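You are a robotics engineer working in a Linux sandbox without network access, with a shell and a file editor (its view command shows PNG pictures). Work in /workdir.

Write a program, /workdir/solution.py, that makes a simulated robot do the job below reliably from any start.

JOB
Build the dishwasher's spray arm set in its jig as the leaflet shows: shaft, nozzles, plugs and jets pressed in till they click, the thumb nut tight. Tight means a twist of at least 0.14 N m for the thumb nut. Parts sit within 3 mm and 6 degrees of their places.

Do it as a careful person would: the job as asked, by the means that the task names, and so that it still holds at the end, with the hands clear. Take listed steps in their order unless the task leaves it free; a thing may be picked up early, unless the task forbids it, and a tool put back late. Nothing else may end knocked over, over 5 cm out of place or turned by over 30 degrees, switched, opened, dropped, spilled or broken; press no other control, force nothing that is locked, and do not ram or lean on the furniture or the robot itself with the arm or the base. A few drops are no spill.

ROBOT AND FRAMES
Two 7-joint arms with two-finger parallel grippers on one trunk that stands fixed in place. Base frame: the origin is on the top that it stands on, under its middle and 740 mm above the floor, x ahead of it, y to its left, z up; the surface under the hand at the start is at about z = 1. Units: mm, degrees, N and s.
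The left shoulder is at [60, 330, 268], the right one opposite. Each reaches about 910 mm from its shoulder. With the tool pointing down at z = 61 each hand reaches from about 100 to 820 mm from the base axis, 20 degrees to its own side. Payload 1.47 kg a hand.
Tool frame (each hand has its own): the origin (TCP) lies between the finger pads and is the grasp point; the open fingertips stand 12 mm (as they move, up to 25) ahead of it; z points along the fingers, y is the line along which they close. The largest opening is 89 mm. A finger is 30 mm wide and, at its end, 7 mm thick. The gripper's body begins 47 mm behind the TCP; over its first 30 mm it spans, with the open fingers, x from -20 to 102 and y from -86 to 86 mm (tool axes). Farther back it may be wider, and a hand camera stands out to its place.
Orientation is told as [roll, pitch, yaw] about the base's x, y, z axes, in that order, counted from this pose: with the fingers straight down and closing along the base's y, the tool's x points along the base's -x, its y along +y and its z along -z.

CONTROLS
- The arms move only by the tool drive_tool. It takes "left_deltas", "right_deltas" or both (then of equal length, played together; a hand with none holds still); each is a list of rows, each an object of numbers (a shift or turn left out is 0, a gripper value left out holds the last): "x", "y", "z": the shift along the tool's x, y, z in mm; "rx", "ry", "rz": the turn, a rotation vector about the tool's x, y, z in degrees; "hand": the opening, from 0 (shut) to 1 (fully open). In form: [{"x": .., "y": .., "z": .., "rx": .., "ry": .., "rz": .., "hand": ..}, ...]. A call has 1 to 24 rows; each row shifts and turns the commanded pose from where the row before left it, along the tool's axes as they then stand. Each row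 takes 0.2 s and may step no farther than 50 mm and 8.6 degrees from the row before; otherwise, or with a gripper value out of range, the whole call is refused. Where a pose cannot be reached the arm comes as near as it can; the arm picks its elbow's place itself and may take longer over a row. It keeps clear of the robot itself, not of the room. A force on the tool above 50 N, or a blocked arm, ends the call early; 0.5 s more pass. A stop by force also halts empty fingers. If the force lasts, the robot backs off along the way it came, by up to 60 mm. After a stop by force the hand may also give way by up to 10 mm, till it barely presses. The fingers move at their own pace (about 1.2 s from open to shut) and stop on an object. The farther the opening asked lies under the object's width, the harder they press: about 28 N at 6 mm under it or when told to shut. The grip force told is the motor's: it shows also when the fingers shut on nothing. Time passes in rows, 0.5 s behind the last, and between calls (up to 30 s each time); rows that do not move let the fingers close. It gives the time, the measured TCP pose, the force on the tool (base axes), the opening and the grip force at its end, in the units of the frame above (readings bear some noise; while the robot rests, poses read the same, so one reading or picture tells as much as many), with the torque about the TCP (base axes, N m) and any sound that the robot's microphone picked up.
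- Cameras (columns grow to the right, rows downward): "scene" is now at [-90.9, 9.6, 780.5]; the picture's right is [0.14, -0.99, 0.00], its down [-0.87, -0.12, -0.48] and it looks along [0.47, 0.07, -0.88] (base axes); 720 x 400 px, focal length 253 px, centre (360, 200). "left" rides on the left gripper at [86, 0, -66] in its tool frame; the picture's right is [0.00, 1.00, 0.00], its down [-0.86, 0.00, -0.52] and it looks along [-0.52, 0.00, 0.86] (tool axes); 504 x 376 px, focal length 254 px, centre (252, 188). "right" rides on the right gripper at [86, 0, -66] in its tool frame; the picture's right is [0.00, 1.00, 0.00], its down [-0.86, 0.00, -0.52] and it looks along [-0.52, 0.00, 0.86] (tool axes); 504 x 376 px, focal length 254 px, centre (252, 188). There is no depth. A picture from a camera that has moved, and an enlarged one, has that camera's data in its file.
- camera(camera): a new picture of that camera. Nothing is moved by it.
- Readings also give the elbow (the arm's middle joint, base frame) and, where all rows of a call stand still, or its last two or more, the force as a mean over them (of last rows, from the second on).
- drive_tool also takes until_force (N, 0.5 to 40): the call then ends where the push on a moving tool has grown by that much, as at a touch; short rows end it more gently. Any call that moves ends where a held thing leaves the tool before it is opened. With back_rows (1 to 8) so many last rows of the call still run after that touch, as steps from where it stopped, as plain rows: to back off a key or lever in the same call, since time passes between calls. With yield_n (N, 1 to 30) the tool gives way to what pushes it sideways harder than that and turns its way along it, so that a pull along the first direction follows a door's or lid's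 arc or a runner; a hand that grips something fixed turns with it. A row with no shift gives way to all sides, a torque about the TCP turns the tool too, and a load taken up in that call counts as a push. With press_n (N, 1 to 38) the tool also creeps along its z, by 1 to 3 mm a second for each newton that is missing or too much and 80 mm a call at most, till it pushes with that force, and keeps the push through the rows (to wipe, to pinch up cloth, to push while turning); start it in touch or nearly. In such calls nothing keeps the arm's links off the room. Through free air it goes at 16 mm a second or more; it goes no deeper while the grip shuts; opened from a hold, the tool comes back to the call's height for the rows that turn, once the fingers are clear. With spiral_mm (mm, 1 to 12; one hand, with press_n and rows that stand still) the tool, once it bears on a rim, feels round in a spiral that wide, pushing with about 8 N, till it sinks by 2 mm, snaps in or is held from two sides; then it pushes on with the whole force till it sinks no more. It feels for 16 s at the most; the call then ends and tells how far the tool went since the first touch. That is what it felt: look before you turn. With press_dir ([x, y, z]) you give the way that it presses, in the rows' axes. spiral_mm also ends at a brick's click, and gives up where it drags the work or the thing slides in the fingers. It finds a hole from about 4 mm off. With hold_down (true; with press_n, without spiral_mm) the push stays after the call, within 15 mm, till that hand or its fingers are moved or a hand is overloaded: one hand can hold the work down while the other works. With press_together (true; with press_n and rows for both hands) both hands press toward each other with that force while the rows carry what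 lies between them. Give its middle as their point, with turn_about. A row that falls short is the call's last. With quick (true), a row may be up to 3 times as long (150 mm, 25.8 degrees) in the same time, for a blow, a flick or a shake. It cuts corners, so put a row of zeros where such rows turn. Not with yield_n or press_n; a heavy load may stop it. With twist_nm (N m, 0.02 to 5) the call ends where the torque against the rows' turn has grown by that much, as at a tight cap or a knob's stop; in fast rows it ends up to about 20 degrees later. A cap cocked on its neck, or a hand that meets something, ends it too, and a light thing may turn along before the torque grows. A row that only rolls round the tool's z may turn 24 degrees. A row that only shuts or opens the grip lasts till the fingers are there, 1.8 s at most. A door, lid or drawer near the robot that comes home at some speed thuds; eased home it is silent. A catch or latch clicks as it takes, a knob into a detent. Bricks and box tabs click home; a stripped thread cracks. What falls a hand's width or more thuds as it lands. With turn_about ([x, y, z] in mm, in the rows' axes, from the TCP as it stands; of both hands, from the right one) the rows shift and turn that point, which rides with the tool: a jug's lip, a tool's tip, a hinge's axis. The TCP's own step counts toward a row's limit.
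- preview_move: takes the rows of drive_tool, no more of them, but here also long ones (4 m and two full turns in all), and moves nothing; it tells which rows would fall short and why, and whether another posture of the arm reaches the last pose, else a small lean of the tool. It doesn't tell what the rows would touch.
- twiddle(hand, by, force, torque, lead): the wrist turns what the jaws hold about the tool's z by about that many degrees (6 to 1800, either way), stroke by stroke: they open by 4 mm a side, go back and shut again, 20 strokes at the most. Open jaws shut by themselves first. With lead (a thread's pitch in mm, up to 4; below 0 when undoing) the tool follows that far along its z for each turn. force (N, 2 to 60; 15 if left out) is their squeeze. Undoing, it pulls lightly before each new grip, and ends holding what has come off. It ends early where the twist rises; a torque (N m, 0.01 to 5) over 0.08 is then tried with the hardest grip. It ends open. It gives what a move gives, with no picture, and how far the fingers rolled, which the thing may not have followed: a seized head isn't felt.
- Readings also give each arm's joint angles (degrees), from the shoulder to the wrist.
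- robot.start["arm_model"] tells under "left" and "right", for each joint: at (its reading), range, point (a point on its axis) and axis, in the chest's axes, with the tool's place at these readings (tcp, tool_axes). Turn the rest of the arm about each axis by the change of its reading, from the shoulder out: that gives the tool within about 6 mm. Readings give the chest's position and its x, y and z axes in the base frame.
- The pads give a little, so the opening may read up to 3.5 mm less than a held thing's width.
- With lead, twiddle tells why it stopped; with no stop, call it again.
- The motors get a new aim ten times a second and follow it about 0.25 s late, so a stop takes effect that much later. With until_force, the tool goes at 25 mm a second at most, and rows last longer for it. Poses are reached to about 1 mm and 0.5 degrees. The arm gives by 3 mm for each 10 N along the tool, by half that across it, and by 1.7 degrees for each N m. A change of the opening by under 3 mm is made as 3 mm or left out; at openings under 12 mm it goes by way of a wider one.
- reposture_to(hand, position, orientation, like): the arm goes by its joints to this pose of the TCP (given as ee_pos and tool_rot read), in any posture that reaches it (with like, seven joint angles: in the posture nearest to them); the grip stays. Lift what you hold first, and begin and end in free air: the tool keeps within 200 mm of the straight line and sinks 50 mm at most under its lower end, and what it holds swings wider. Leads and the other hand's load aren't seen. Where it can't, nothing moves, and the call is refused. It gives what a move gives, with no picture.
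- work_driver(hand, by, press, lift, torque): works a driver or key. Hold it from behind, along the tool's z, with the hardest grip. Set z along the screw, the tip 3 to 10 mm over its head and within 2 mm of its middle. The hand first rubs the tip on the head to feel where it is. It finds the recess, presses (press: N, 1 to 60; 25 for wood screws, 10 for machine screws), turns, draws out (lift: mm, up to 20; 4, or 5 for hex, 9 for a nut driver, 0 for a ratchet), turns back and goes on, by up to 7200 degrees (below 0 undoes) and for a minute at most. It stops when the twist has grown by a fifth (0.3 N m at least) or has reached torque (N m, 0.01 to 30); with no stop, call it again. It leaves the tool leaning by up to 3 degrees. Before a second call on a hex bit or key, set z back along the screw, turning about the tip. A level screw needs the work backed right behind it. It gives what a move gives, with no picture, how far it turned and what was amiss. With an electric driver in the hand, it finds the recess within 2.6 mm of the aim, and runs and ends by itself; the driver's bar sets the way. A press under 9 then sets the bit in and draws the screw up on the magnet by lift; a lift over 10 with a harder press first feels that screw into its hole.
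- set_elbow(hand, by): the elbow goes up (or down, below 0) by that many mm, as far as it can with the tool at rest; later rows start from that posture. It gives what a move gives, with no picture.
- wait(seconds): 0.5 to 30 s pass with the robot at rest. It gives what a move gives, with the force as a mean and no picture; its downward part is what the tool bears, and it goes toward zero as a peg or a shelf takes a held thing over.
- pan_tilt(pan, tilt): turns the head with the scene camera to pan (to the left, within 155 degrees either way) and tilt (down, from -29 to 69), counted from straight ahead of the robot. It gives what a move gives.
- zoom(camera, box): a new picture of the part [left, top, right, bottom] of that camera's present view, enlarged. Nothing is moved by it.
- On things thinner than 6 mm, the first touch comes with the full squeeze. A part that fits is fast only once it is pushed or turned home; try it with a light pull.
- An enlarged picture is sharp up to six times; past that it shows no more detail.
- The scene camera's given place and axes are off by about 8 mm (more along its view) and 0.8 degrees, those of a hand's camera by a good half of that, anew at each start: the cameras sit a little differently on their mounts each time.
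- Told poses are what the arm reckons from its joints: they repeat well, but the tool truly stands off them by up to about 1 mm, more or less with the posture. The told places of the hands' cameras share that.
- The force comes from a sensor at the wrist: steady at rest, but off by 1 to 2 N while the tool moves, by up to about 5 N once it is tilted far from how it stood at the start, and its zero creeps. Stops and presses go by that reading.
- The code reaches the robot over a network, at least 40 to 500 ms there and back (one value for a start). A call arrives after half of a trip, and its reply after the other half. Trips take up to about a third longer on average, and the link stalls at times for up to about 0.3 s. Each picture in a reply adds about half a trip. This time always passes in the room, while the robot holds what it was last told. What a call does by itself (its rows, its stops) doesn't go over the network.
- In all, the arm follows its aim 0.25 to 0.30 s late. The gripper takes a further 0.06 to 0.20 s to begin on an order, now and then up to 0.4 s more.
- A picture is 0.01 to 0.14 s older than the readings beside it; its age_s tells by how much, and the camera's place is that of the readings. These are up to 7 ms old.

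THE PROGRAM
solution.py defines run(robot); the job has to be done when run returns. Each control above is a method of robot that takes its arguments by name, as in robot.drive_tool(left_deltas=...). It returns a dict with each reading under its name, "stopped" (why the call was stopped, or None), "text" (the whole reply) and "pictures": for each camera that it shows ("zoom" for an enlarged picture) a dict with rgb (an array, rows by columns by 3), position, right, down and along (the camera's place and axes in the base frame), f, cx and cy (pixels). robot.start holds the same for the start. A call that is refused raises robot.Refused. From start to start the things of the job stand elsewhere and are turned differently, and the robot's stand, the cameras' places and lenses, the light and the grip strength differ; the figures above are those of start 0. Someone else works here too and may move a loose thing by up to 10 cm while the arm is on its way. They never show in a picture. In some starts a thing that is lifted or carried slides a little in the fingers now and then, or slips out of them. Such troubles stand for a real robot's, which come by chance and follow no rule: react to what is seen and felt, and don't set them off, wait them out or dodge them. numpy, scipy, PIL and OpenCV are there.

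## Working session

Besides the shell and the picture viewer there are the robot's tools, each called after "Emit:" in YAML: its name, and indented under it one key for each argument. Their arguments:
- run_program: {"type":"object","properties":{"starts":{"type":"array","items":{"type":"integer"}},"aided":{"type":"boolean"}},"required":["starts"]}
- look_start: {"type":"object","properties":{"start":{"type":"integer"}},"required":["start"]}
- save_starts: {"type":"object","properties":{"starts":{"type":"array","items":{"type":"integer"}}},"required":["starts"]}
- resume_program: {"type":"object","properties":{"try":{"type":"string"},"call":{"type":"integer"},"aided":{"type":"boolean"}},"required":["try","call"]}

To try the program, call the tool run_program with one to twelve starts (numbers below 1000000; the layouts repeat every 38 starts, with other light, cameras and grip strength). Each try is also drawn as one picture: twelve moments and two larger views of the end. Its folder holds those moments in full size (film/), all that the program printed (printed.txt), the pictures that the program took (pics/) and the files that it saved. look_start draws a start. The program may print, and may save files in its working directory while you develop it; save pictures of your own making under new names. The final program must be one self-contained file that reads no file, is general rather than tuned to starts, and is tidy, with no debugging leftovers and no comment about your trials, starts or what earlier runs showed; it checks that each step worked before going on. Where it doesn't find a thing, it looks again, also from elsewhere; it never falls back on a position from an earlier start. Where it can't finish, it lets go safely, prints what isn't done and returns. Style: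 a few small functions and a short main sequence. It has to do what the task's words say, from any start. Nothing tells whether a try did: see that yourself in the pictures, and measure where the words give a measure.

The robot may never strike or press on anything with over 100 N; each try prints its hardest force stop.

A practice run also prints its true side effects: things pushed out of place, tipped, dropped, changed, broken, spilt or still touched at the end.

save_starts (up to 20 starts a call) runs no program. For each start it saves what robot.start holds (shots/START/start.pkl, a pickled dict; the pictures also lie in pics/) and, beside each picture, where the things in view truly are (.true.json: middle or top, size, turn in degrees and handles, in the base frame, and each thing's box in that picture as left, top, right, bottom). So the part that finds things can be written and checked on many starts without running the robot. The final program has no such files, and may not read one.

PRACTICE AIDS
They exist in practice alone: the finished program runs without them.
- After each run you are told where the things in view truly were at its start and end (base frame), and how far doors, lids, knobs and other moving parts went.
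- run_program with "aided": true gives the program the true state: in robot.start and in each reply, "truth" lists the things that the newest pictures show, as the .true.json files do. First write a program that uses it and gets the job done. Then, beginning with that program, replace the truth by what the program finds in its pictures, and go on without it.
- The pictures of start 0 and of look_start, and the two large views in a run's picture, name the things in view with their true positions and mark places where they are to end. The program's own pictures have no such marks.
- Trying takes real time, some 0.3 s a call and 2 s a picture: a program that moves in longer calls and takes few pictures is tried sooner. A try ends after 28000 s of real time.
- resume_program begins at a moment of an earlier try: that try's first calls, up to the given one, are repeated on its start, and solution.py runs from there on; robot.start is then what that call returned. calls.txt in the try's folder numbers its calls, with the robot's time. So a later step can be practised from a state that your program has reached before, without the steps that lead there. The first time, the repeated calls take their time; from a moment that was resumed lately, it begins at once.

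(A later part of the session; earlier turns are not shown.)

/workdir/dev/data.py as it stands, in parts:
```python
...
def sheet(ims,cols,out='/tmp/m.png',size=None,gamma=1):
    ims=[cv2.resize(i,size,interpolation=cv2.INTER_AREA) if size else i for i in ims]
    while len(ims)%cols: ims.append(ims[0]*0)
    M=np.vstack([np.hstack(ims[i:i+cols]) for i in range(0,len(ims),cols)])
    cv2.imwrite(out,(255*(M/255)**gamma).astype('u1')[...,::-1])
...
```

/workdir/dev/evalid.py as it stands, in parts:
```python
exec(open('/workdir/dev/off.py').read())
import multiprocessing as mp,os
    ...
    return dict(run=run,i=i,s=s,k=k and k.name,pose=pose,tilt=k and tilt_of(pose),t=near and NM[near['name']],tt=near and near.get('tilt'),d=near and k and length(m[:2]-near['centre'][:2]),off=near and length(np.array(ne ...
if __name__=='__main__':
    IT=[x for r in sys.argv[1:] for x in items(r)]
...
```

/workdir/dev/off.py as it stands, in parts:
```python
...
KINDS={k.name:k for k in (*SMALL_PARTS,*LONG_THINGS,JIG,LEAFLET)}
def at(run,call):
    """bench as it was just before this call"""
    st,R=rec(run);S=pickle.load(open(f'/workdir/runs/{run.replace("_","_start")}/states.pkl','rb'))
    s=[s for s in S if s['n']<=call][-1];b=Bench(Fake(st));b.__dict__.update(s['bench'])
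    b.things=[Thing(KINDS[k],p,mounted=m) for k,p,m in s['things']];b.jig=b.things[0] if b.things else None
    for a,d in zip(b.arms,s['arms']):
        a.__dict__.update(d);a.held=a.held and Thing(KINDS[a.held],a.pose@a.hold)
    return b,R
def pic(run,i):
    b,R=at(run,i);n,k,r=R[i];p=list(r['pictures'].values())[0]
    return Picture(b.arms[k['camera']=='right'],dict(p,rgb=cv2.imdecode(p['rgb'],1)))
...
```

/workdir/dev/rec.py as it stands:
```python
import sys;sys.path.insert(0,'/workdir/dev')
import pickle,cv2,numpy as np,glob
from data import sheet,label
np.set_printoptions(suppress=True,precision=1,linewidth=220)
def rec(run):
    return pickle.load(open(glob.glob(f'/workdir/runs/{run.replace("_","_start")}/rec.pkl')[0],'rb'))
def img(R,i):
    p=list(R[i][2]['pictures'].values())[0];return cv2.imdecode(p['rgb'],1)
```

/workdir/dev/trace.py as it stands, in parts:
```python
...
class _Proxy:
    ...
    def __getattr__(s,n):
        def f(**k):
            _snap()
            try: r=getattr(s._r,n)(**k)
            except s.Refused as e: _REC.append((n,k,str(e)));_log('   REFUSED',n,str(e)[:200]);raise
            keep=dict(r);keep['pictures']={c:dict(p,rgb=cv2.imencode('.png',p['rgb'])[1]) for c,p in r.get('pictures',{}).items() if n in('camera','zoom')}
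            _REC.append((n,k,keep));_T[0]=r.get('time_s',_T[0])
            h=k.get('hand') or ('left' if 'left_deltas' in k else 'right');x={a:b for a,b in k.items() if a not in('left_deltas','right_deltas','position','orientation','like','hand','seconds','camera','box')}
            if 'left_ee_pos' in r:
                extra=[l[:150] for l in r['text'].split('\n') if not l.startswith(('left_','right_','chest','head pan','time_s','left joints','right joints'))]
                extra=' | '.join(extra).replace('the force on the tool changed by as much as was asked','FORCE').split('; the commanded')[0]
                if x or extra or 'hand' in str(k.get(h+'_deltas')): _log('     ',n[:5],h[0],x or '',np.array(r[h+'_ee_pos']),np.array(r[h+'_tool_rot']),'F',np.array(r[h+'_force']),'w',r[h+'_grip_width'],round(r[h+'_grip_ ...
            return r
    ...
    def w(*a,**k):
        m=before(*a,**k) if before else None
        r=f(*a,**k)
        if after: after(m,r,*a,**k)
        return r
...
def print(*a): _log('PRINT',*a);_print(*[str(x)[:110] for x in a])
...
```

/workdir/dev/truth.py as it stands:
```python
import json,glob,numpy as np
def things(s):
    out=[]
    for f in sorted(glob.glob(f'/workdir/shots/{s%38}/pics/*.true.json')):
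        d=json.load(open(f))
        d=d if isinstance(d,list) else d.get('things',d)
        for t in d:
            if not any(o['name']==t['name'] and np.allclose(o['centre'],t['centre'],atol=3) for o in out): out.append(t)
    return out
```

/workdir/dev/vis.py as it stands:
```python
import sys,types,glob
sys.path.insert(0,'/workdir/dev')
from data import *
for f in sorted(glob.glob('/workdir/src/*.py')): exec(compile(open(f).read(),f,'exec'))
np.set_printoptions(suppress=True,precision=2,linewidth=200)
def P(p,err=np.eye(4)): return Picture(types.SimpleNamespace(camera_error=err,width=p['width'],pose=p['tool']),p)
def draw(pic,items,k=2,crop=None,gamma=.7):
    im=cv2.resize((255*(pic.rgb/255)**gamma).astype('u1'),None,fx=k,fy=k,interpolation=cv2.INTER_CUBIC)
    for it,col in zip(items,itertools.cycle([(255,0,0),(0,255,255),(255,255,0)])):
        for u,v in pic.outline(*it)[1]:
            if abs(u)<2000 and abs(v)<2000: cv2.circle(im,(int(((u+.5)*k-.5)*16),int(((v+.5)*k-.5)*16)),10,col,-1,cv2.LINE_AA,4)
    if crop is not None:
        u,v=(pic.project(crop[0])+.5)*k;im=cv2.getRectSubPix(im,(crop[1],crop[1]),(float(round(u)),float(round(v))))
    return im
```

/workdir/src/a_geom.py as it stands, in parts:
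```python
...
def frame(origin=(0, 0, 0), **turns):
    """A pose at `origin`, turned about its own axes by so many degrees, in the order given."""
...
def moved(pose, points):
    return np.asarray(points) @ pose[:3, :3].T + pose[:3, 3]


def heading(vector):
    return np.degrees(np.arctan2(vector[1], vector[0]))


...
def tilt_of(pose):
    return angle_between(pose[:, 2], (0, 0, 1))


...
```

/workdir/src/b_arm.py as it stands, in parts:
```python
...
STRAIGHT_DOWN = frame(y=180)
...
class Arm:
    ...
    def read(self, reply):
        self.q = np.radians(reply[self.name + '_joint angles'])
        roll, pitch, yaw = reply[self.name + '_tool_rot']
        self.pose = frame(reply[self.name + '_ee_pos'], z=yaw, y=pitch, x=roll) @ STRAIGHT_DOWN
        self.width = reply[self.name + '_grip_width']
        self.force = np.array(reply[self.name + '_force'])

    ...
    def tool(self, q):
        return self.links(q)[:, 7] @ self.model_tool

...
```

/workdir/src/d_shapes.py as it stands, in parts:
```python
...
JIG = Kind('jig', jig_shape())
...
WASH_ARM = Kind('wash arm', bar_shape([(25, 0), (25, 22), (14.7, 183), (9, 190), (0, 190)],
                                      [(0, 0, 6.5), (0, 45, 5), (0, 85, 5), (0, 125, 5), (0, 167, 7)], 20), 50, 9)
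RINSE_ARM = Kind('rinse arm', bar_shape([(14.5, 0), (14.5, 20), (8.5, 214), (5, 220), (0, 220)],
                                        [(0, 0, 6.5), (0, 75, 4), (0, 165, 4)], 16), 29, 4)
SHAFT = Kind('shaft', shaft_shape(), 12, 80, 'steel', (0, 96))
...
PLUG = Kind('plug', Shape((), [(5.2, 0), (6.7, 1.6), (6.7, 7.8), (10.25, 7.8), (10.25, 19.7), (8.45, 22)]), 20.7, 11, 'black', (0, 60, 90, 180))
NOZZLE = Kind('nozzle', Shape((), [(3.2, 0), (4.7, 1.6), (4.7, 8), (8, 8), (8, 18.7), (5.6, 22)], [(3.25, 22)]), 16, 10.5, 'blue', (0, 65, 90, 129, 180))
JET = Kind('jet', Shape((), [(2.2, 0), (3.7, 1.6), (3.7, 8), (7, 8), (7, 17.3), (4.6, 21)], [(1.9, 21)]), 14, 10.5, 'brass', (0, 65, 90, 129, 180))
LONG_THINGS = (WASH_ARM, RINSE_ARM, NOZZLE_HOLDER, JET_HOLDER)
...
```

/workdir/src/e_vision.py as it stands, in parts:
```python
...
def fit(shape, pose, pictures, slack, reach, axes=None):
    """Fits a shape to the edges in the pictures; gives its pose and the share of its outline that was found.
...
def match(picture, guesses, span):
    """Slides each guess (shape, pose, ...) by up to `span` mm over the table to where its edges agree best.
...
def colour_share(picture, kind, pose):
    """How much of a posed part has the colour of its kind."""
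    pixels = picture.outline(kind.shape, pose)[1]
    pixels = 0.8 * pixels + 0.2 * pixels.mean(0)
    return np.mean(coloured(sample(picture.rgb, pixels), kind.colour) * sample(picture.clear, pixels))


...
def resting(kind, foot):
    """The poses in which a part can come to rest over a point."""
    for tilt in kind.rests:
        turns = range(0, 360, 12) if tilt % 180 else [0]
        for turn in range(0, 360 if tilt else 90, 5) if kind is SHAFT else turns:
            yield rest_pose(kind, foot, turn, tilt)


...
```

View /tmp/m.png

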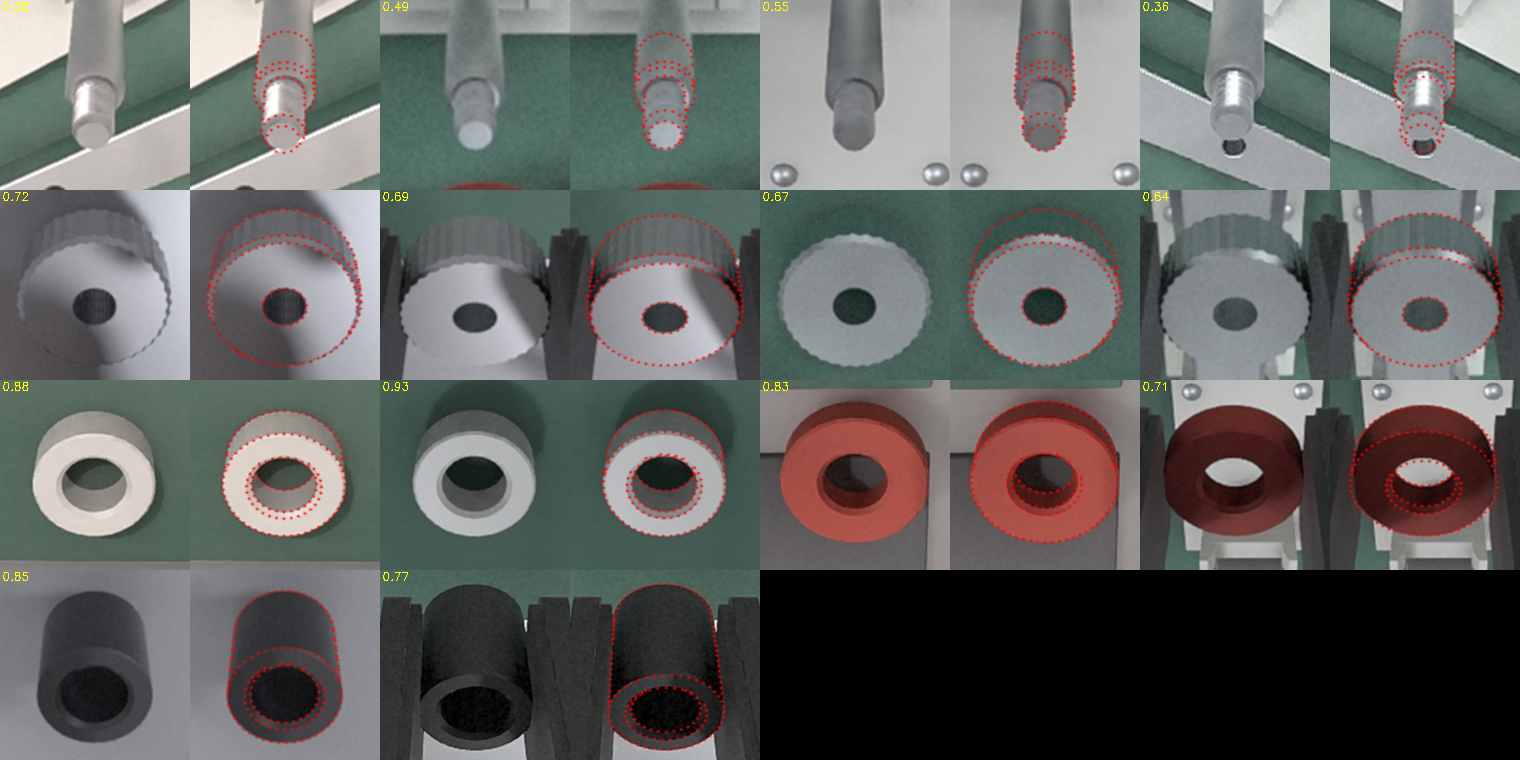

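```bash
cd /workdir && cat > dev/lg.sh <<'E'
#!/bin/sh
# lg.sh run from to
awk -v a=$2 -v b=$3 '$1>=a && $1<=b' /workdir/runs/$(echo $1|sed s/_/_start/)/log.txt | sed -E "s/stops so far[^|]*\|?//; s/ +/ /g; s/\[ /[/g; s/'//g; s/yield_n/y/; s/until_force/uf/; s/ \((left|right) hand\)//; s/stopped in row/st/" | cut -c1-${4:-200}
E
chmod +x dev/lg.sh; sed -i "s/'left joints','right joints'/'stops so far'/" dev/trace.py; grep -E "PRINT|PUTD" runs/023_start{0,1,18}/log.txt | cut -c14-100; n=$(grep -m1 "plug slipped" runs/023_start0/log.txt | awk '{print $1}'); dev/lg.sh 023_0 $((n-5)) $((n+75))
```

```text
t0/log.txt: 166  369.4 PRINT Trying again: the plug slipped out of the fingers
t0/log.txt: 203  485.2 PRINT Trying again: the plug did not click in
t0/log.txt: 203  485.2   PUTDOWN left plug 0
t0/log.txt: 220  515.8   PUTDOWN left plug 90
t0/log.txt: 234  544.0   PUTDOWN right plug 58
t0/log.txt: 316  713.5   PUTDOWN right nozzle 24
t0/log.txt: 394  871.8   PUTDOWN left nozzle 64
t0/log.txt: 541 1166.8 PRINT Trying again: the jet slipped out of the fingers
t0/log.txt: 557 1196.2   PUTDOWN left jet 90
t0/log.txt: 573 1228.4   PUTDOWN right jet 64
t1/log.txt: 275  501.0   PUTDOWN left nozzle 90
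t1/log.txt: 288  521.3   PUTDOWN left nozzle 90
t1/log.txt: 301  540.1   PUTDOWN left nozzle 90
t1/log.txt: 314  558.4   PUTDOWN left nozzle 90
t1/log.txt: 327  576.7   PUTDOWN left nozzle 90
t1/log.txt: 340  595.5   PUTDOWN left nozzle 90
t1/log.txt: 353  614.3   PUTDOWN left nozzle 90
t1/log.txt: 368  638.1   PUTDOWN left nozzle 64
t1/log.txt: 402  702.3   PUTDOWN left nozzle 120
t1/log.txt: 420  732.9   PUTDOWN right nozzle 64
t1/log.txt: 454  800.1   PUTDOWN right sleeve 24
t1/log.txt: 487  855.1   PUTDOWN left rinse arm 12
t18/log.txt: 155  358.7   PUTDOWN left plug 24
t18/log.txt: 190  430.9   PUTDOWN right plug 120
t18/log.txt: 205  461.2   PUTDOWN left plug 64
t18/log.txt: 220  497.3   PUTDOWN right plug 24
t18/log.txt: 294  649.0   PUTDOWN left nozzle 12
t18/log.txt: 353  800.9 PRINT Trying again: the nozzle did not click in
t18/log.txt: 353  800.9   PUTDOWN left nozzle 3
t18/log.txt: 371  836.4   PUTDOWN right nozzle 64
t18/log.txt: 556 1218.0   PUTDOWN left bush 12
 162 360.8 refresh left True plug[499 498 13]t0 [1.7 1.9 0. ]
 164 365.6 drive l {uf: 8} [498.9 498.2 37.1] [-0.5 0. -165. ] F [0.1 0.1 -0.2] w 34.7 0 
 165 367.7 drive l [498.9 498.3 37.1] [-0.5 0. -165. ] F [0. -0.1 -0.2] w 20.7 28 
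 166 369.4 drive l [498.3 498.1 97.8] [-0.5 0. -165. ] F [0.2 0. -0.2] w 0.0 21 st 5: the held thing left the tool
 166 369.4 PRINT Trying again: the plug slipped out of the fingers
 167 371.5 drive l [498.4 498.2 97.8] [-0.5 0. -165. ] F [0.3 0.1 -0.2] w 34.7 0 
 170 374.2 refresh left True plug[541 552 11]t0 [-0.8 0.8 0. ]
 172 379.0 drive l {uf: 8} [541.5 551.2 34.4] [-0.1 0. -165.1] F [-0.2 -0.2 0.3] w 34.7 0 
 173 380.7 drive l [541.8 551.4 34.8] [-0.1 0.1 -165.1] F [0. -0.1 0.7] w 20.7 28 
 178 389.7 hold 0.73 [-0.2 1.2 -0.2] r[-0. -0. -0.] at [-0.5 0.1 34.6]
 178 389.7 locate 0.82 [1.7 -0.5 -0.1] r[0. 0. 0.2] at [370.7 -37.2 63.7]
 180 393.8 home [371. -37.4 98.3] now [371. -37.5 109.8]
 181 398.7 drive l {y: 1, uf: 8} [370.7 -37.6 97.5] [-0.2 0.2 149.8] F [-1.6 1.2 4.9] w 20.7 28 
 182 404.3 drive l {y: 1, uf: 30} [370.8 -37.5 97.6] [0. 0.1 150. ] F [-1.1 1.5 4.5] w 20.7 28 st 24: FORCE
 183 409.8 drive l {press_n: 28, spiral_mm: 2} [370.5 -36.6 97.4] [0. 0. 149.6] F [-0.9 0.9 1.7] w 20.7 28 the left tool went since the first touch: [-0.3, 1.1, -0.7] | st 3: it sank and bears again, 
 187 414.5 hold 0.73 [-0. 0. 0.] r[0. 0.1 -0. ] at [-0.5 0.1 34.6]
 187 414.5 locate 0.82 [0.6 -0.6 -0.1] r[0. 0. 0.5] at [371.2 -37.8 63.6]
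 189 417.9 home [371.7 -38. 98.2] now [371.8 -38.2 109.1]
 190 422.6 drive l {y: 1, uf: 8} [370.8 -37.6 97.9] [-0.7 0.2 149.1] F [-1. 1.3 4.7] w 20.7 28 
 191 428.1 drive l {y: 1, uf: 30} [370.6 -37.7 97.2] [0. 0.1 149.2] F [-0.5 0.6 1.8] w 20.7 29 st 24: FORCE
 192 445.6 drive l {press_n: 28, spiral_mm: 2} [369.7 -35.4 97.2] [-0.2 -0.2 150.3] F [0.1 -0.6 8.7] w 20.7 28 the left tool went since the first touch: [-1.3, 2.4, 0.0]
 197 453.1 hold 0.72 [-0.2 0.1 0.1] r[0. 0.1 -0. ] at [-0.8 0.2 34.7]
 197 453.1 locate 0.68 [-2.8 0.9 -0. ] r[0. 0. -0.5] at [368.4 -36.9 63.6]
 199 456.5 home [368.5 -37.7 98.3] now [369.1 -37.8 109.1]
 200 460.4 drive l {y: 1, uf: 8} [369.6 -38.8 104.7] [-0.1 0.2 89.8] F [-0.2 0.4 1.5] w 20.7 28 st 16: FORCE
 201 466.1 drive l {y: 1, uf: 30} [368.8 -34.3 97.6] [-0.4 1.8 89.9] F [0.3 -0.8 24.7] w 20.4 28 
 202 483.2 drive l {press_n: 28, spiral_mm: 2} [368.1 -34.7 97.4] [-0.1 1.1 89. ] F [2.7 1.5 7.2] w 20.4 28 the left tool went since the first touch: [-1.0, -0.6, -0.1]
 203 485.2 PRINT Trying again: the plug did not click in
 203 485.2 PUTDOWN left plug 0
 207 494.6 drive l {uf: 3} [249.4 -48.5 35.2] [-0.1 0. 44.9] F [-0.3 0.4 0.6] w 20.4 28 
 208 495.9 drive l [249.3 -48.4 35. ] [0. 0. 44.9] F [-0.2 0.3 0.6] w 29.1 0 
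 210 499.8 drive l [249.2 -47.7 94.8] [0. 0. 44.9] F [-0.1 -0.1 0.2] w 34.4 0 
 213 502.8 refresh left True plug[258 -40 12]t90 [8.2 7.5 0.8]
 216 507.2 refresh left True plug[258 -41 12]t90 [0.4 -0.3 0. ]
 218 512.2 drive l {uf: 8} [260.9 -36.5 32. ] [0.1 -0.2 55.5] F [-0.1 0. 0.4] w 34.4 0 
 219 514.0 drive l [260.9 -36.3 32. ] [0.1 -0.2 55.5] F [-0.1 -0.1 0.6] w 20.7 28 
 220 515.8 PUTDOWN left plug 90
 223 524.1 drive l {uf: 3} [249.3 -41.8 31.4] [0.2 -0.2 90. ] F [0.4 0.1 1.2] w 20.7 28 st 14: FORCE
 224 525.3 drive l [249.2 -41.7 31.3] [0.2 -0.2 90. ] F [0.3 0.1 0.4] w 29.1 0 
 227 532.1 drive r [212.5 -330. 459.4] [0.2 -30.2 179.9] F [-0.5 0.4 0.4] w 34.7 0 
 230 535.7 refresh right True plug[250 -47 12]t90 [-0.1 0.2 0.6]
 232 540.6 drive r {uf: 8} [249.5 -31.1 30.7] [0. -32.1 -89.4] F [-0.4 0.3 1.1] w 34.7 0 
 233 542.3 drive r [249.3 -31.1 31.3] [0. -32. -89.4] F [-0.5 0.7 2. ] w 20.7 28 
 234 544.0 PUTDOWN right plug 58
 239 557.8 drive r {uf: 3} [499.5 -203. 28.3] [-0.8 58.3 -60.3] F [-0.7 0.6 1.1] w 20.7 28 st 14: FORCE
 240 559.3 drive r [499.5 -203. 28.2] [-0.8 58.3 -60.3] F [-0.5 0.5 0.6] w 28.3 0 
```

```bash
cd /workdir && dev/lg.sh 023_15 185 200 | head -14;  dev/lg.sh 023_1 276 301; grep -B4 "missed" runs/023_start13/log.txt | grep -v "^--" | sed -E "s/ +/ /g; s/right hand out of reach, approached as far as the arm can//" | grep -E "refresh|until" | cut -c1-200; dev/lg.sh 023_18 326 353 | grep -v -E "repos|wait|drive . \[" 
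```

```text
 185 417.0 drive l {y: 1, uf: 8} [370.7 -88.3 100.5] [-0.2 0.3 120.2] F [-0.4 1.9 5.6] w 20.9 27 
 186 422.7 drive l {y: 1, uf: 30} [370.2 -87.9 97.1] [-0.3 1.1 120.1] F [1.4 1.1 33. ] w 20.9 27 heard: snap
 187 424.5 drive l [369.9 -87.6 96.9] [-0.3 0.9 120.2] F [-0.1 0.3 0.1] w 28.8 0 
 188 426.0 MOUNT plug (0, 167, np.float64(12.0))
 189 428.3 drive l [364.4 -80.9 134. ] [-0.1 -0.8 120.2] F [-0.2 -0.1 -0.1] w 34.9 0 
 193 435.1 refresh left True plug[343 334 13]t180 [1.2 -1.4 -0. ]
 195 439.8 drive l {uf: 8} [343.8 351.4 30.6] [0. 39.8 90. ] F [-1.4 1.1 1.5] w 34.9 0 
 196 441.5 drive l [344.1 351.7 31.1] [0. 39.8 90. ] F [-2.1 0.5 4.7] w 20.9 27 
 197 443.2 PUTDOWN left plug 140
 197 443.2 PRINT Trying again: no arm reaches there
 197 443.2 PUTDOWN left plug 140
 197 443.2 PRINT Trying again: no arm reaches there
 197 443.2 PUTDOWN left plug 140
 197 443.2 PRINT Trying again: no arm reaches there
 278 509.1 drive l {uf: 3} [333.4 698.1 27.8] [-0.2 0.1 -120. ] F [0. 0.1 0.2] w 15.6 27 st 13: FORCE
 279 510.1 drive l [333.4 698.1 27.7] [-0.2 0.1 -120. ] F [-0.2 0.1 0. ] w 24.5 0 
 281 512.6 drive l [333.2 697.6 88.4] [-0.2 0.1 -120. ] F [-0.3 -0.3 -0.1] w 29.6 0 
 284 514.6 refresh left True nozzle[331 694 8]t90 [0.2 -0.4 0.2]
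 286 518.3 drive l {uf: 8} [333.6 697.6 27.6] [0.1 0.1 -119.6] F [0.2 -0.1 -0.2] w 29.6 0 
 287 519.7 drive l [333.6 697.5 27.5] [0.1 0.1 -119.6] F [0.2 -0.1 -0.1] w 15.6 28 
 288 521.3 PUTDOWN left nozzle 90
 291 527.8 drive l {uf: 3} [332.9 698.5 27. ] [-0.2 -0.2 -120. ] F [-0.4 -0.2 0.3] w 15.6 28 st 14: FORCE
 292 528.8 drive l [332.9 698.5 26.9] [-0.2 -0.2 -120. ] F [-0.4 -0.2 0. ] w 24.5 0 
 294 531.5 drive l [332.9 698.4 87.2] [-0.2 -0.2 -120. ] F [-0.6 0.1 -0.3] w 29.6 0 
 297 533.4 refresh left True nozzle[331 695 8]t90 [0.3 -0.1 0.5]
 299 537.1 drive l {uf: 8} [332.8 698.9 27.7] [0.1 0.1 -120. ] F [-0.1 0. -0.1] w 29.6 0 
 300 538.5 drive l [332.8 698.9 27.6] [0.1 0.1 -120. ] F [0. -0.1 -0.2] w 15.6 29 
 301 540.1 PUTDOWN left nozzle 90
 241 453.3 refresh right True nozzle[149 333 11]t0 [ 2.3 -1.3 0. ]
 243 456.3 drive r {'until_force': 8} [167.6 332.7 55.3] [ 0.3 -24.5 179.9] F [0.1 0.3 0.1] w 28.8 0 : row 6 (row 6: the arm would meet the robot's body; short by 5.0 mm and 0.0 degrees)
 349 642.9 refresh right True nozzle[149 333 11]t0 [0.4 0.5 0. ]
 351 646.5 drive r {'until_force': 8} [167.7 332.8 58.4] [ 0. -24.2 -180. ] F [ 0.4 -0.1 -0.2] w 29.6 0 : row 5 (row 5: the arm would meet the robot's body; short by 3.0 mm and 0.0 degrees)
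 365 671.9 refresh right True nozzle[149 333 11]t0 [1.3 0.2 0. ]
 367 674.9 drive r {'until_force': 8} [167. 332.5 56.7] [ 0. -24.2 180. ] F [ 0.1 0.3 -0.1] w 29.6 0 : row 6 (row 6: the arm would meet the robot's body; short by 5.0 mm and 0.0 degrees)
 380 700.7 refresh right True nozzle[149 333 11]t0 [0.9 0.4 0. ]
 382 704.3 drive r {'until_force': 8} [167.7 332.3 54.5] [ -0.1 -24.2 179.9] F [ 0. 0.3 -0.2] w 29.6 0 : row 5 (row 5: the arm would meet the robot's body; short by 3.0 mm and 0.0 degrees)
 395 729.0 refresh right True nozzle[150 333 11]t0 [ 0.9 -0.1 0. ]
 397 732.1 drive r {'until_force': 8} [167.8 332.6 56. ] [ 0. -24.5 180. ] F [ 0.2 -0.1 0.3] w 29.6 0 : row 6 (row 6: the arm would meet the robot's body; short by 5.0 mm and 0.0 degrees)
 411 755.1 refresh right True nozzle[149 333 11]t0 [ 0.6 -0. 0. ]
 413 758.9 drive r {'until_force': 8} [167.2 332.8 57.9] [ 0.1 -24.1 -179.6] F [ 0.1 0. -0.1] w 29.6 0 : row 6 (row 6: the arm would meet the robot's body; short by 5.0 mm and 0.0 degrees)
 427 783.8 refresh right True nozzle[149 333 11]t0 [0.3 0.9 0. ]
 429 787.6 drive r {'until_force': 8} [167.2 332.6 55.8] [ 0. -24.2 179.8] F [0. 0.3 0.2] w 29.6 0 : row 6 (row 6: the arm would meet the robot's body; short by 5.0 mm and 0.0 degrees)
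 443 814.8 refresh right True nozzle[149 333 11]t0 [ 1.3 -0. 0. ]
 445 818.5 drive r {'until_force': 8} [167.5 332.4 55.7] [ -0.3 -23.9 -179.9] F [-0.1 -0.1 0.3] w 29.6 0 : row 6 (row 6: the arm would meet the robot's body; short by 5.0 mm and 0.0 degrees)
 329 714.6 hold 0.62 [-1.2 0.2 0.1] r[0. -0.3 0. ] at [-0.4 0.2 34.8]
 329 714.6 locate 0.86 [0.4 0. -0.1] r[0. 0. 0.] at [370.9 263.4 63.2]
 331 718.1 home [371.2 263.6 98. ] now [371.2 263.5 109.3]
 332 721.4 drive l {y: 1, uf: 8} [372.2 263.8 105.7] [0.2 0.8 179.8] F [-0.6 1. 1.8] w 16.0 23 st 12: FORCE
 333 727.1 drive l {y: 1, uf: 30} [367.9 263.5 97.5] [-0.1 1.9 179.6] F [0.5 0.7 28.1] w 15.7 23 
 334 728.7 drive l {press_n: 28, spiral_mm: 2} [364.1 264. 98.4] [-0.1 1.4 179.7] F [-1.2 0.6 2.8] w 15.7 23 the left tool went since the first touch: [-3.8, 0.6, 1.0] | st 3: the force on the tool pa
 338 733.6 hold 0.22 [-1.4 -0.2 0. ] r[0. -1.2 0. ] at [-1.8 0. 34.8]
 338 733.6 locate 0.88 [-0.6 0.6 -0.1] r[0. 0. -0.1] at [370.4 264.1 63.2]
 340 737.1 home [371.3 264. 98. ] now [371.5 264.1 109.3]
 341 742.0 drive l {y: 1, uf: 8} [371.8 263.7 99.7] [0.3 1.4 179.8] F [-0.5 0.6 1.2] w 15.7 23 st 20: FORCE
 342 746.9 drive l {y: 1, uf: 30} [370.2 264. 98.4] [0.3 3. 179.6] F [-0.3 0.7 2.5] w 15.7 23 st 21: FORCE
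 343 764.2 drive l {press_n: 28, spiral_mm: 2} [369.4 264.7 98.1] [0.4 3.1 179. ] F [-1. -3. 10.] w 15.7 23 the left tool went since the first touch: [-1.1, 0.8, -0.1] | 
 347 769.1 hold 0.27 [-1.2 -0. 0.1] r[0. -1.4 0. ] at [-3. -0. 34.8]
 347 769.1 locate 0.87 [-1.2 1. -0.1] r[0. 0. 0.4] at [369.2 265. 63.1]
 349 772.6 home [370.4 265. 98. ] now [370.7 265.1 108.5]
 350 777.1 drive l {y: 1, uf: 8} [371.8 264.9 98.3] [0.1 2.7 -180. ] F [-2.4 0.7 6.2] w 15.7 23 
 351 781.5 drive l {y: 1, uf: 30} [373. 264.5 98.1] [0.1 3.6 -179.6] F [-0.3 0.3 2. ] w 15.7 23 st 18: FORCE
 352 798.8 drive l {press_n: 28, spiral_mm: 2} [371.8 265.7 97.9] [0.2 3.8 -179.9] F [-1.1 -2.9 11. ] w 15.7 23 the left tool went since the first touch: [-1.5, 1.1, 0.0] | 
 353 800.9 PRINT Trying again: the nozzle did not click in
 353 800.9 PUTDOWN left nozzle 3
```

```bash
cd /workdir && cat > dev/evalhold.py <<'E'
exec(open('/workdir/dev/off.py').read())
import re
def cases(run):
    L=open(f'/workdir/runs/{run.replace("_","_start")}/log.txt').read().split('\n')
    for j,l in enumerate(L):
        if 'MOUNT' in l: cur=l.split('MOUNT ')[1].split(' (')[0];place=eval(l[l.index('('):]);first=True
        if ' locate ' in l and first:
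            first=False;n=int(l.split()[0]);m=[int(x.split()[0]) for x in L[j:j+12] if 'yield_n' in x]
            yield cur,place,n,m
if __name__=='__main__':
  for run in sys.argv[1:]:
    o=[]
    for cur,place,n,m in cases(run):
        k=KINDS[cur];b0,R=at(run,n-1-(k in LONG_THINGS));b,_=at(run,n);i=[a.held is not None for a in b.arms].index(True);a=b.arms[i];h0=b0.arms[i].hold
        e=at(run,m[0])[0].arms[i].pose;bk=JIG if k is SHAFT else WASH_ARM if k in(PLUG,NOZZLE) else RINSE_ARM if k is JET else SHAFT
        base=[t for t in b.things if t.kind is bk and t.mounted][0];home=moved(base.pose,place)
        f=lambda h:((e@h)[:3,3]-home)@STRAIGHT_DOWN[:3,:3]@frame(z=heading(e[:3,0]*(-1,1,1)))[:3,:3]
        dep={SHAFT:12,PLUG:8,NOZZLE:8,JET:8}.get(k,123-place[2])
        o.append(f"{cur[:3]} {f(a.hold)[0]:.1f},{f(a.hold)[1]:.1f}|{f(h0)[0]:.1f} d{dep+f(h0)[2]:.1f}")
    print(run,'; '.join(o))
E
python3 dev/evalhold.py 023_0 023_1 023_13 023_18
```

```text
023_0 sha 0.0,0.1|0.7 d0.6; sea -0.6,0.5|-0.0 d9.4; bus 1.1,-0.1|1.6 d19.3; was 0.2,-0.1|0.5 d19.5; plu -0.2,0.3|0.1 d9.0; plu 0.5,-0.7|1.3 d6.8; noz 0.1,-0.2|0.6 d2.6; noz 0.5,0.2|0.6 d1.6; noz 0.0,0.8|0.3 d0.0; noz -0.2,-0.3|0.6 d0.9; noz -0.5,-0.0|0.5 d1.1; noz 0.1,-0.4|1.0 d1.3; sle 0.2,0.5|1.5 d17.3; rin 0.9,0.1|1.5 d17.7; jet -0.3,0.2|-0.5 d6.4; jet 0.2,0.1|0.3 d6.8; jet 0.5,-0.4|0.6 d6.8; jet 0.3,-0.6|0.5 d6.4; bus 0.5,-0.0|1.0 d19.2; thu 0.3,0.6|-0.3 d3.5
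023_1 sha -0.0,-0.2|-0.1 d10.4; sea 0.2,0.6|0.6 d9.7; bus -0.6,0.1|-0.4 d19.4; was -0.0,0.1|0.7 d19.9; plu 1.2,0.4|1.5 d7.2; plu -0.0,1.2|0.1 d7.1; noz 0.3,0.8|0.8 d1.6; noz -0.4,0.4|0.3 d2.4; noz -0.0,0.5|0.6 d1.6; noz -0.0,0.4|0.3 d1.5; noz 0.0,-0.1|-0.0 d1.9; noz 0.3,0.4|0.9 d1.7; sle 0.8,-0.2|1.2 d18.5; rin 0.7,-0.7|0.7 d17.9; jet 0.3,-1.0|0.5 d6.8; jet 0.3,-0.6|0.3 d6.8; jet 0.5,0.0|1.0 d0.4; jet -0.3,0.1|0.1 d6.7; bus -0.1,-0.2|0.3 d19.4; thu 0.0,0.2|0.8 d1.1
023_13 sha 0.1,0.5|1.5 d10.4; sea 0.3,0.2|1.5 d9.2; bus -0.3,-0.0|-0.1 d18.8; was 0.0,0.3|0.5 d20.1; plu -0.0,0.6|0.5 d7.2; plu 0.8,-0.4|1.4 d6.4; noz 0.0,0.2|0.5 d1.8; noz 0.1,0.1|0.4 d1.3; noz 0.1,0.0|0.3 d-1.1; noz 0.0,-0.3|0.7 d1.2; noz -0.2,0.2|0.7 d1.7; noz 0.0,0.1|-0.0 d1.2; sle 0.5,-0.4|1.2 d19.4
023_18 sha 0.1,0.5|0.3 d10.7; sea -0.1,-0.4|0.6 d9.1; bus -0.1,0.1|0.3 d19.8; was -0.8,-0.3|0.5 d18.6; plu 1.1,-0.1|1.7 d6.9; plu 1.3,-0.2|1.8 d7.3; noz 0.2,-0.2|0.9 d1.6; noz -0.1,0.3|0.1 d1.4; noz 0.1,0.4|0.5 d1.5; noz 1.4,-0.0|2.6 d0.2; noz 0.1,0.2|0.6 d2.2; noz 0.2,-0.3|0.7 d1.3; sle -0.0,0.6|0.9 d17.9; rin 0.2,0.0|0.5 d19.1; jet 0.5,0.2|0.7 d6.9; jet 0.2,0.4|0.6 d6.6; jet 0.5,0.2|0.9 d0.3; jet -0.0,0.5|0.1 d6.9; bus -0.5,-0.3|0.0 d19.7; thu 0.1,-0.5|0.7 d1.0
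```

```bash
cd /workdir && grep -h -B1 "slipped" runs/023_start0/log.txt | cut -c1-150 | tail -2; grep -h scan runs/023_start15/log.txt | cut -c1-250 | head -4; cat > /tmp/a.py <<'E'
exec(open('/workdir/dev/off.py').read())
ims=[]
P_=pic('023_15',192);foot=np.array([343,334,2.])
for a,sh,T in match(P_,[(PLUG.shape,p) for p in resting(PLUG,foot)],14):
    if abs(T[2,2])>.99:
        T2,s=fit(sh,T,[P_],(3,3,0,1,1,8),1.5);print(a,tilt_of(T),colour_share(P_,PLUG,T),s);ims.append(draw(P_,[(sh,T2)],1,gamma=.5))
b,R=at('023_0',197);P_=pic('023_0',196);w=[t for t in b.things if t.kind is WASH_ARM][0];a=b.arms[0]
ims.append(draw(P_,[(WASH_ARM.shape,w.pose),(PLUG.shape,P_.tool@a.hold)],1))
sheet(ims,3)
E
python3 /tmp/a.py
```

```text
 541 1166.8       repos l  [446.5 240.9 230.2] [-0.2  0.5 87.4] F [-0.1  0.8 -0.3] w 0.0 22 heard: thud | stopped (left hand): the held thing left the
 541 1166.8 PRINT Trying again: the jet slipped out of the fingers
  22   14.5 scan left [289. 465. 238.] pics 16 nozzle holder[391 429  18]t0 nozzle[192 437  11]t0 plug[342 335  13]t180 plug[532 527  11]t0 nozzle[456 338  13]t0 nozzle[399 492  10]t90 nozzle[522 285  13]t0 nozzle[511 252  13]t0 nozzle[527 437  13]t0
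  40   65.5 scan right [ 176. -134.  238.] pics 16 thumb nut[ 368 -186   10]t0 bush[ 267 -162    7]t0 bush[ 106 -260    5]t0 sleeve[235 -85  14]t0 jet[144 -85  10]t0 jet[ 421 -232   12]t0
  54  108.0 scan right [ 515. -234.  238.] pics 13 seal ring[ 525 -183    6]t0 jet[ 590 -225   10]t0 jet[ 584 -185   10]t0 shaft[ 473 -244   17]t1 bush[ 549 -121   12]t90
  64  147.8 scan left [536. 525. 238.] pics 8
0.6830721497535706 180.0 0.40983605 0.7859881535395533
0.49708235263824463 0.0 0.48913044 0.37593192257521185
```

View /tmp/m.png

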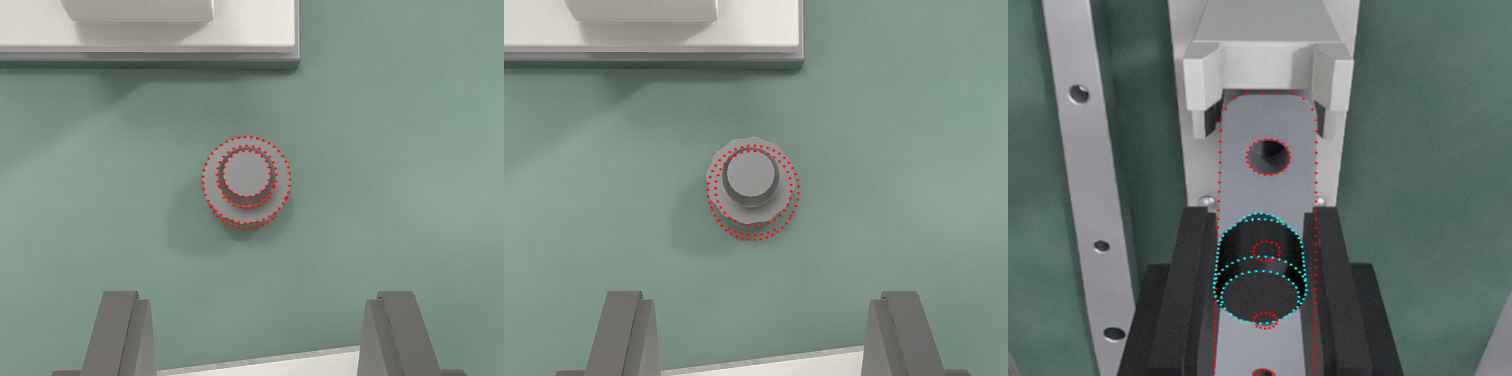

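```bash
cd /workdir && python3 - <<'E'
import sys;sys.path.insert(0,'dev')
from truth import *
import collections
o=[];C=collections.Counter();near=[]
for s in range(38):
    A=things(s);T={t['name']:t for t in A};j=T.get('spray arm jig')
    C.update((t['name'].split()[-1],t['tilt']) for t in A if t['tilt']>3 and t['name']!='leaflet')
    import glob,json
    if not j:
        o.append(f"{s}:?"+','.join(f"{T[n]['centre'][0]:.0f}" for n in('wash arm','rinse arm') if n in T));continue
    o.append(f"{s}:"+','.join(f"{T[n]['centre'][0]-j['centre'][0]:.0f}" for n in('wash arm','rinse arm') if n in T))
print(*o);print(C)
E
```

```text
0:?274,461 1:?215,455 2:?284,471 3:?132,474 4:?240,508 5:-155,102 6:?261,444 7:?278,471 8:?267,478 9:?173,396 10:-103,112 11:?277,491 12:?150,496 13:?227,401 14:?192,494 15:?221,466 16:132 17:?211,437 18:?266,468 19:?267,451 20:?153,454 21:?281,467 22:-106,117 23:?227,516 24:-238,74 25:?275,456 26:?175,503 27:?277,464 28:-89,108 29:?144,405 30:?226,443 31:-108,90 32:?261,460 33:?171,449 34:-92,107 35:?261,505 36:?203,472 37:-96,118
Counter({('nozzle', 90): 5, ('plug', 180): 4, ('jet', 90): 2, ('bush', 6): 2, ('bush', 8): 2, ('nozzle', 129): 1, ('ring', 5): 1, ('ring', 6): 1, ('nozzle', 180): 1, ('plug', 90): 1, ('ring', 4): 1, ('shaft', 5): 1, ('sleeve', 9): 1, ('jet', 67): 1, ('arm', 4): 1})
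```

```bash
cd /workdir && for s in 0 13 15; do awk '/MOUNT seal/{f=1} /MOUNT bush/{f=0} f' runs/023_start$s/log.txt | tail -5 | head -4| sed -E "s/ +/ /g" | cut -c1-160; done; grep -h "until_force': 30" runs/023_start*/log.txt | sed -E "s/.* F \[(.*)\] w ([0-9.]+) ([0-9]+)(.*)/\2 \3 \1 \4/; s/stops so far[^|]*//" | awk '{printf "%d/%s:%d%s ", $1+.5,$2,$5,($0~/snap/?"":"NO")}'
```

```text
 114 272.8 drive r {'yield_n': 1, 'until_force': 8} [370.9 129.8 155.4] [ 0.1 0.9 -30. ] F [-0.2 0. 0.1] w 27.2 28 
 115 274.6 drive r [370.9 129.8 155.4] [ 0.2 0.9 -30. ] F [-0.2 0.2 0.1] w 27.2 0 
 116 276.8 drive r {'yield_n': 1, 'until_force': 8} [369.1 129.6 145.9] [ 0.4 0.5 -30.5] F [-0.1 0.2 0.2] w 27.2 0 
 117 278.4 drive r {'yield_n': 2, 'until_force': 8} [369.7 130.2 143.6] [ 0.7 0.5 -30.4] F [-0.6 -1.1 1.2] w 27.2 0 stopped in row 4 (right hand): FORCE
 111 228.2 drive r {'yield_n': 1, 'until_force': 8} [319.6 30.3 155.5] [ 0.1 -0.3 29.4] F [-0.3 -0.2 -0.2] w 27.5 28 
 112 229.5 drive r [319.6 30.3 155.5] [ 0.1 -0.3 29.4] F [-0.2 -0.1 -0.1] w 26.9 0 
 113 231.5 drive r {'yield_n': 1, 'until_force': 8} [320.4 30.5 148.9] [-0.4 -0.2 29.9] F [-0.5 -1.8 6.1] w 28.0 2 
 114 235.9 drive r {'yield_n': 2, 'until_force': 8} [320.3 29.9 91. ] [-0.8 0. 29.9] F [0. 0.9 0.6] w 28.8 4 
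 124 300.3 drive r {'yield_n': 1, 'until_force': 8} [369.7 79.3 154.9] [ 0. -1.7 -150. ] F [-0.5 -0.2 0.1] w 27.6 27 
 125 302.0 drive r [369.7 79.3 155.2] [ 0. -1.7 -150. ] F [-0.2 -0.2 0.2] w 27.6 0 
 126 304.2 drive r {'yield_n': 1, 'until_force': 8} [369.6 79.6 145.6] [ -0.5 -1.5 -150.5] F [-0.4 0.4 0.5] w 27.6 0 
 127 305.8 drive r {'yield_n': 2, 'until_force': 8} [369.9 80. 144. ] [ -0.5 -1.3 -150.5] F [-0.9 -0.1 0.9] w 28.0 1 stopped in row 4 (right hand): FORCE
12/28:18 21/28:4NO 21/29:1NO 20/28:24NO 21/28:1 21/28:1 16/28:26 16/28:22 16/28:24 16/28:2 16/28:25 16/28:2 14/28:34 14/28:2 14/28:28 14/28:2 12/27:15 21/28:0 21/27:0 16/28:30 16/28:30 16/28:28 16/28:29 16/28:21 16/28:29 14/28:0 14/28:1 14/28:24 14/28:0 12/28:14 21/28:1 21/27:0 16/27:27 16/28:27 16/28:20 16/28:28 16/28:30 16/27:29 12/26:16 21/27:33 12/23:14 21/23:1 21/23:2 16/23:29 16/23:3 16/23:28 16/23:28NO 16/23:2NO 16/23:2NO 16/23:3 16/22:29 16/23:31 13/23:30 14/22:29 14/23:26 14/23:1 
```

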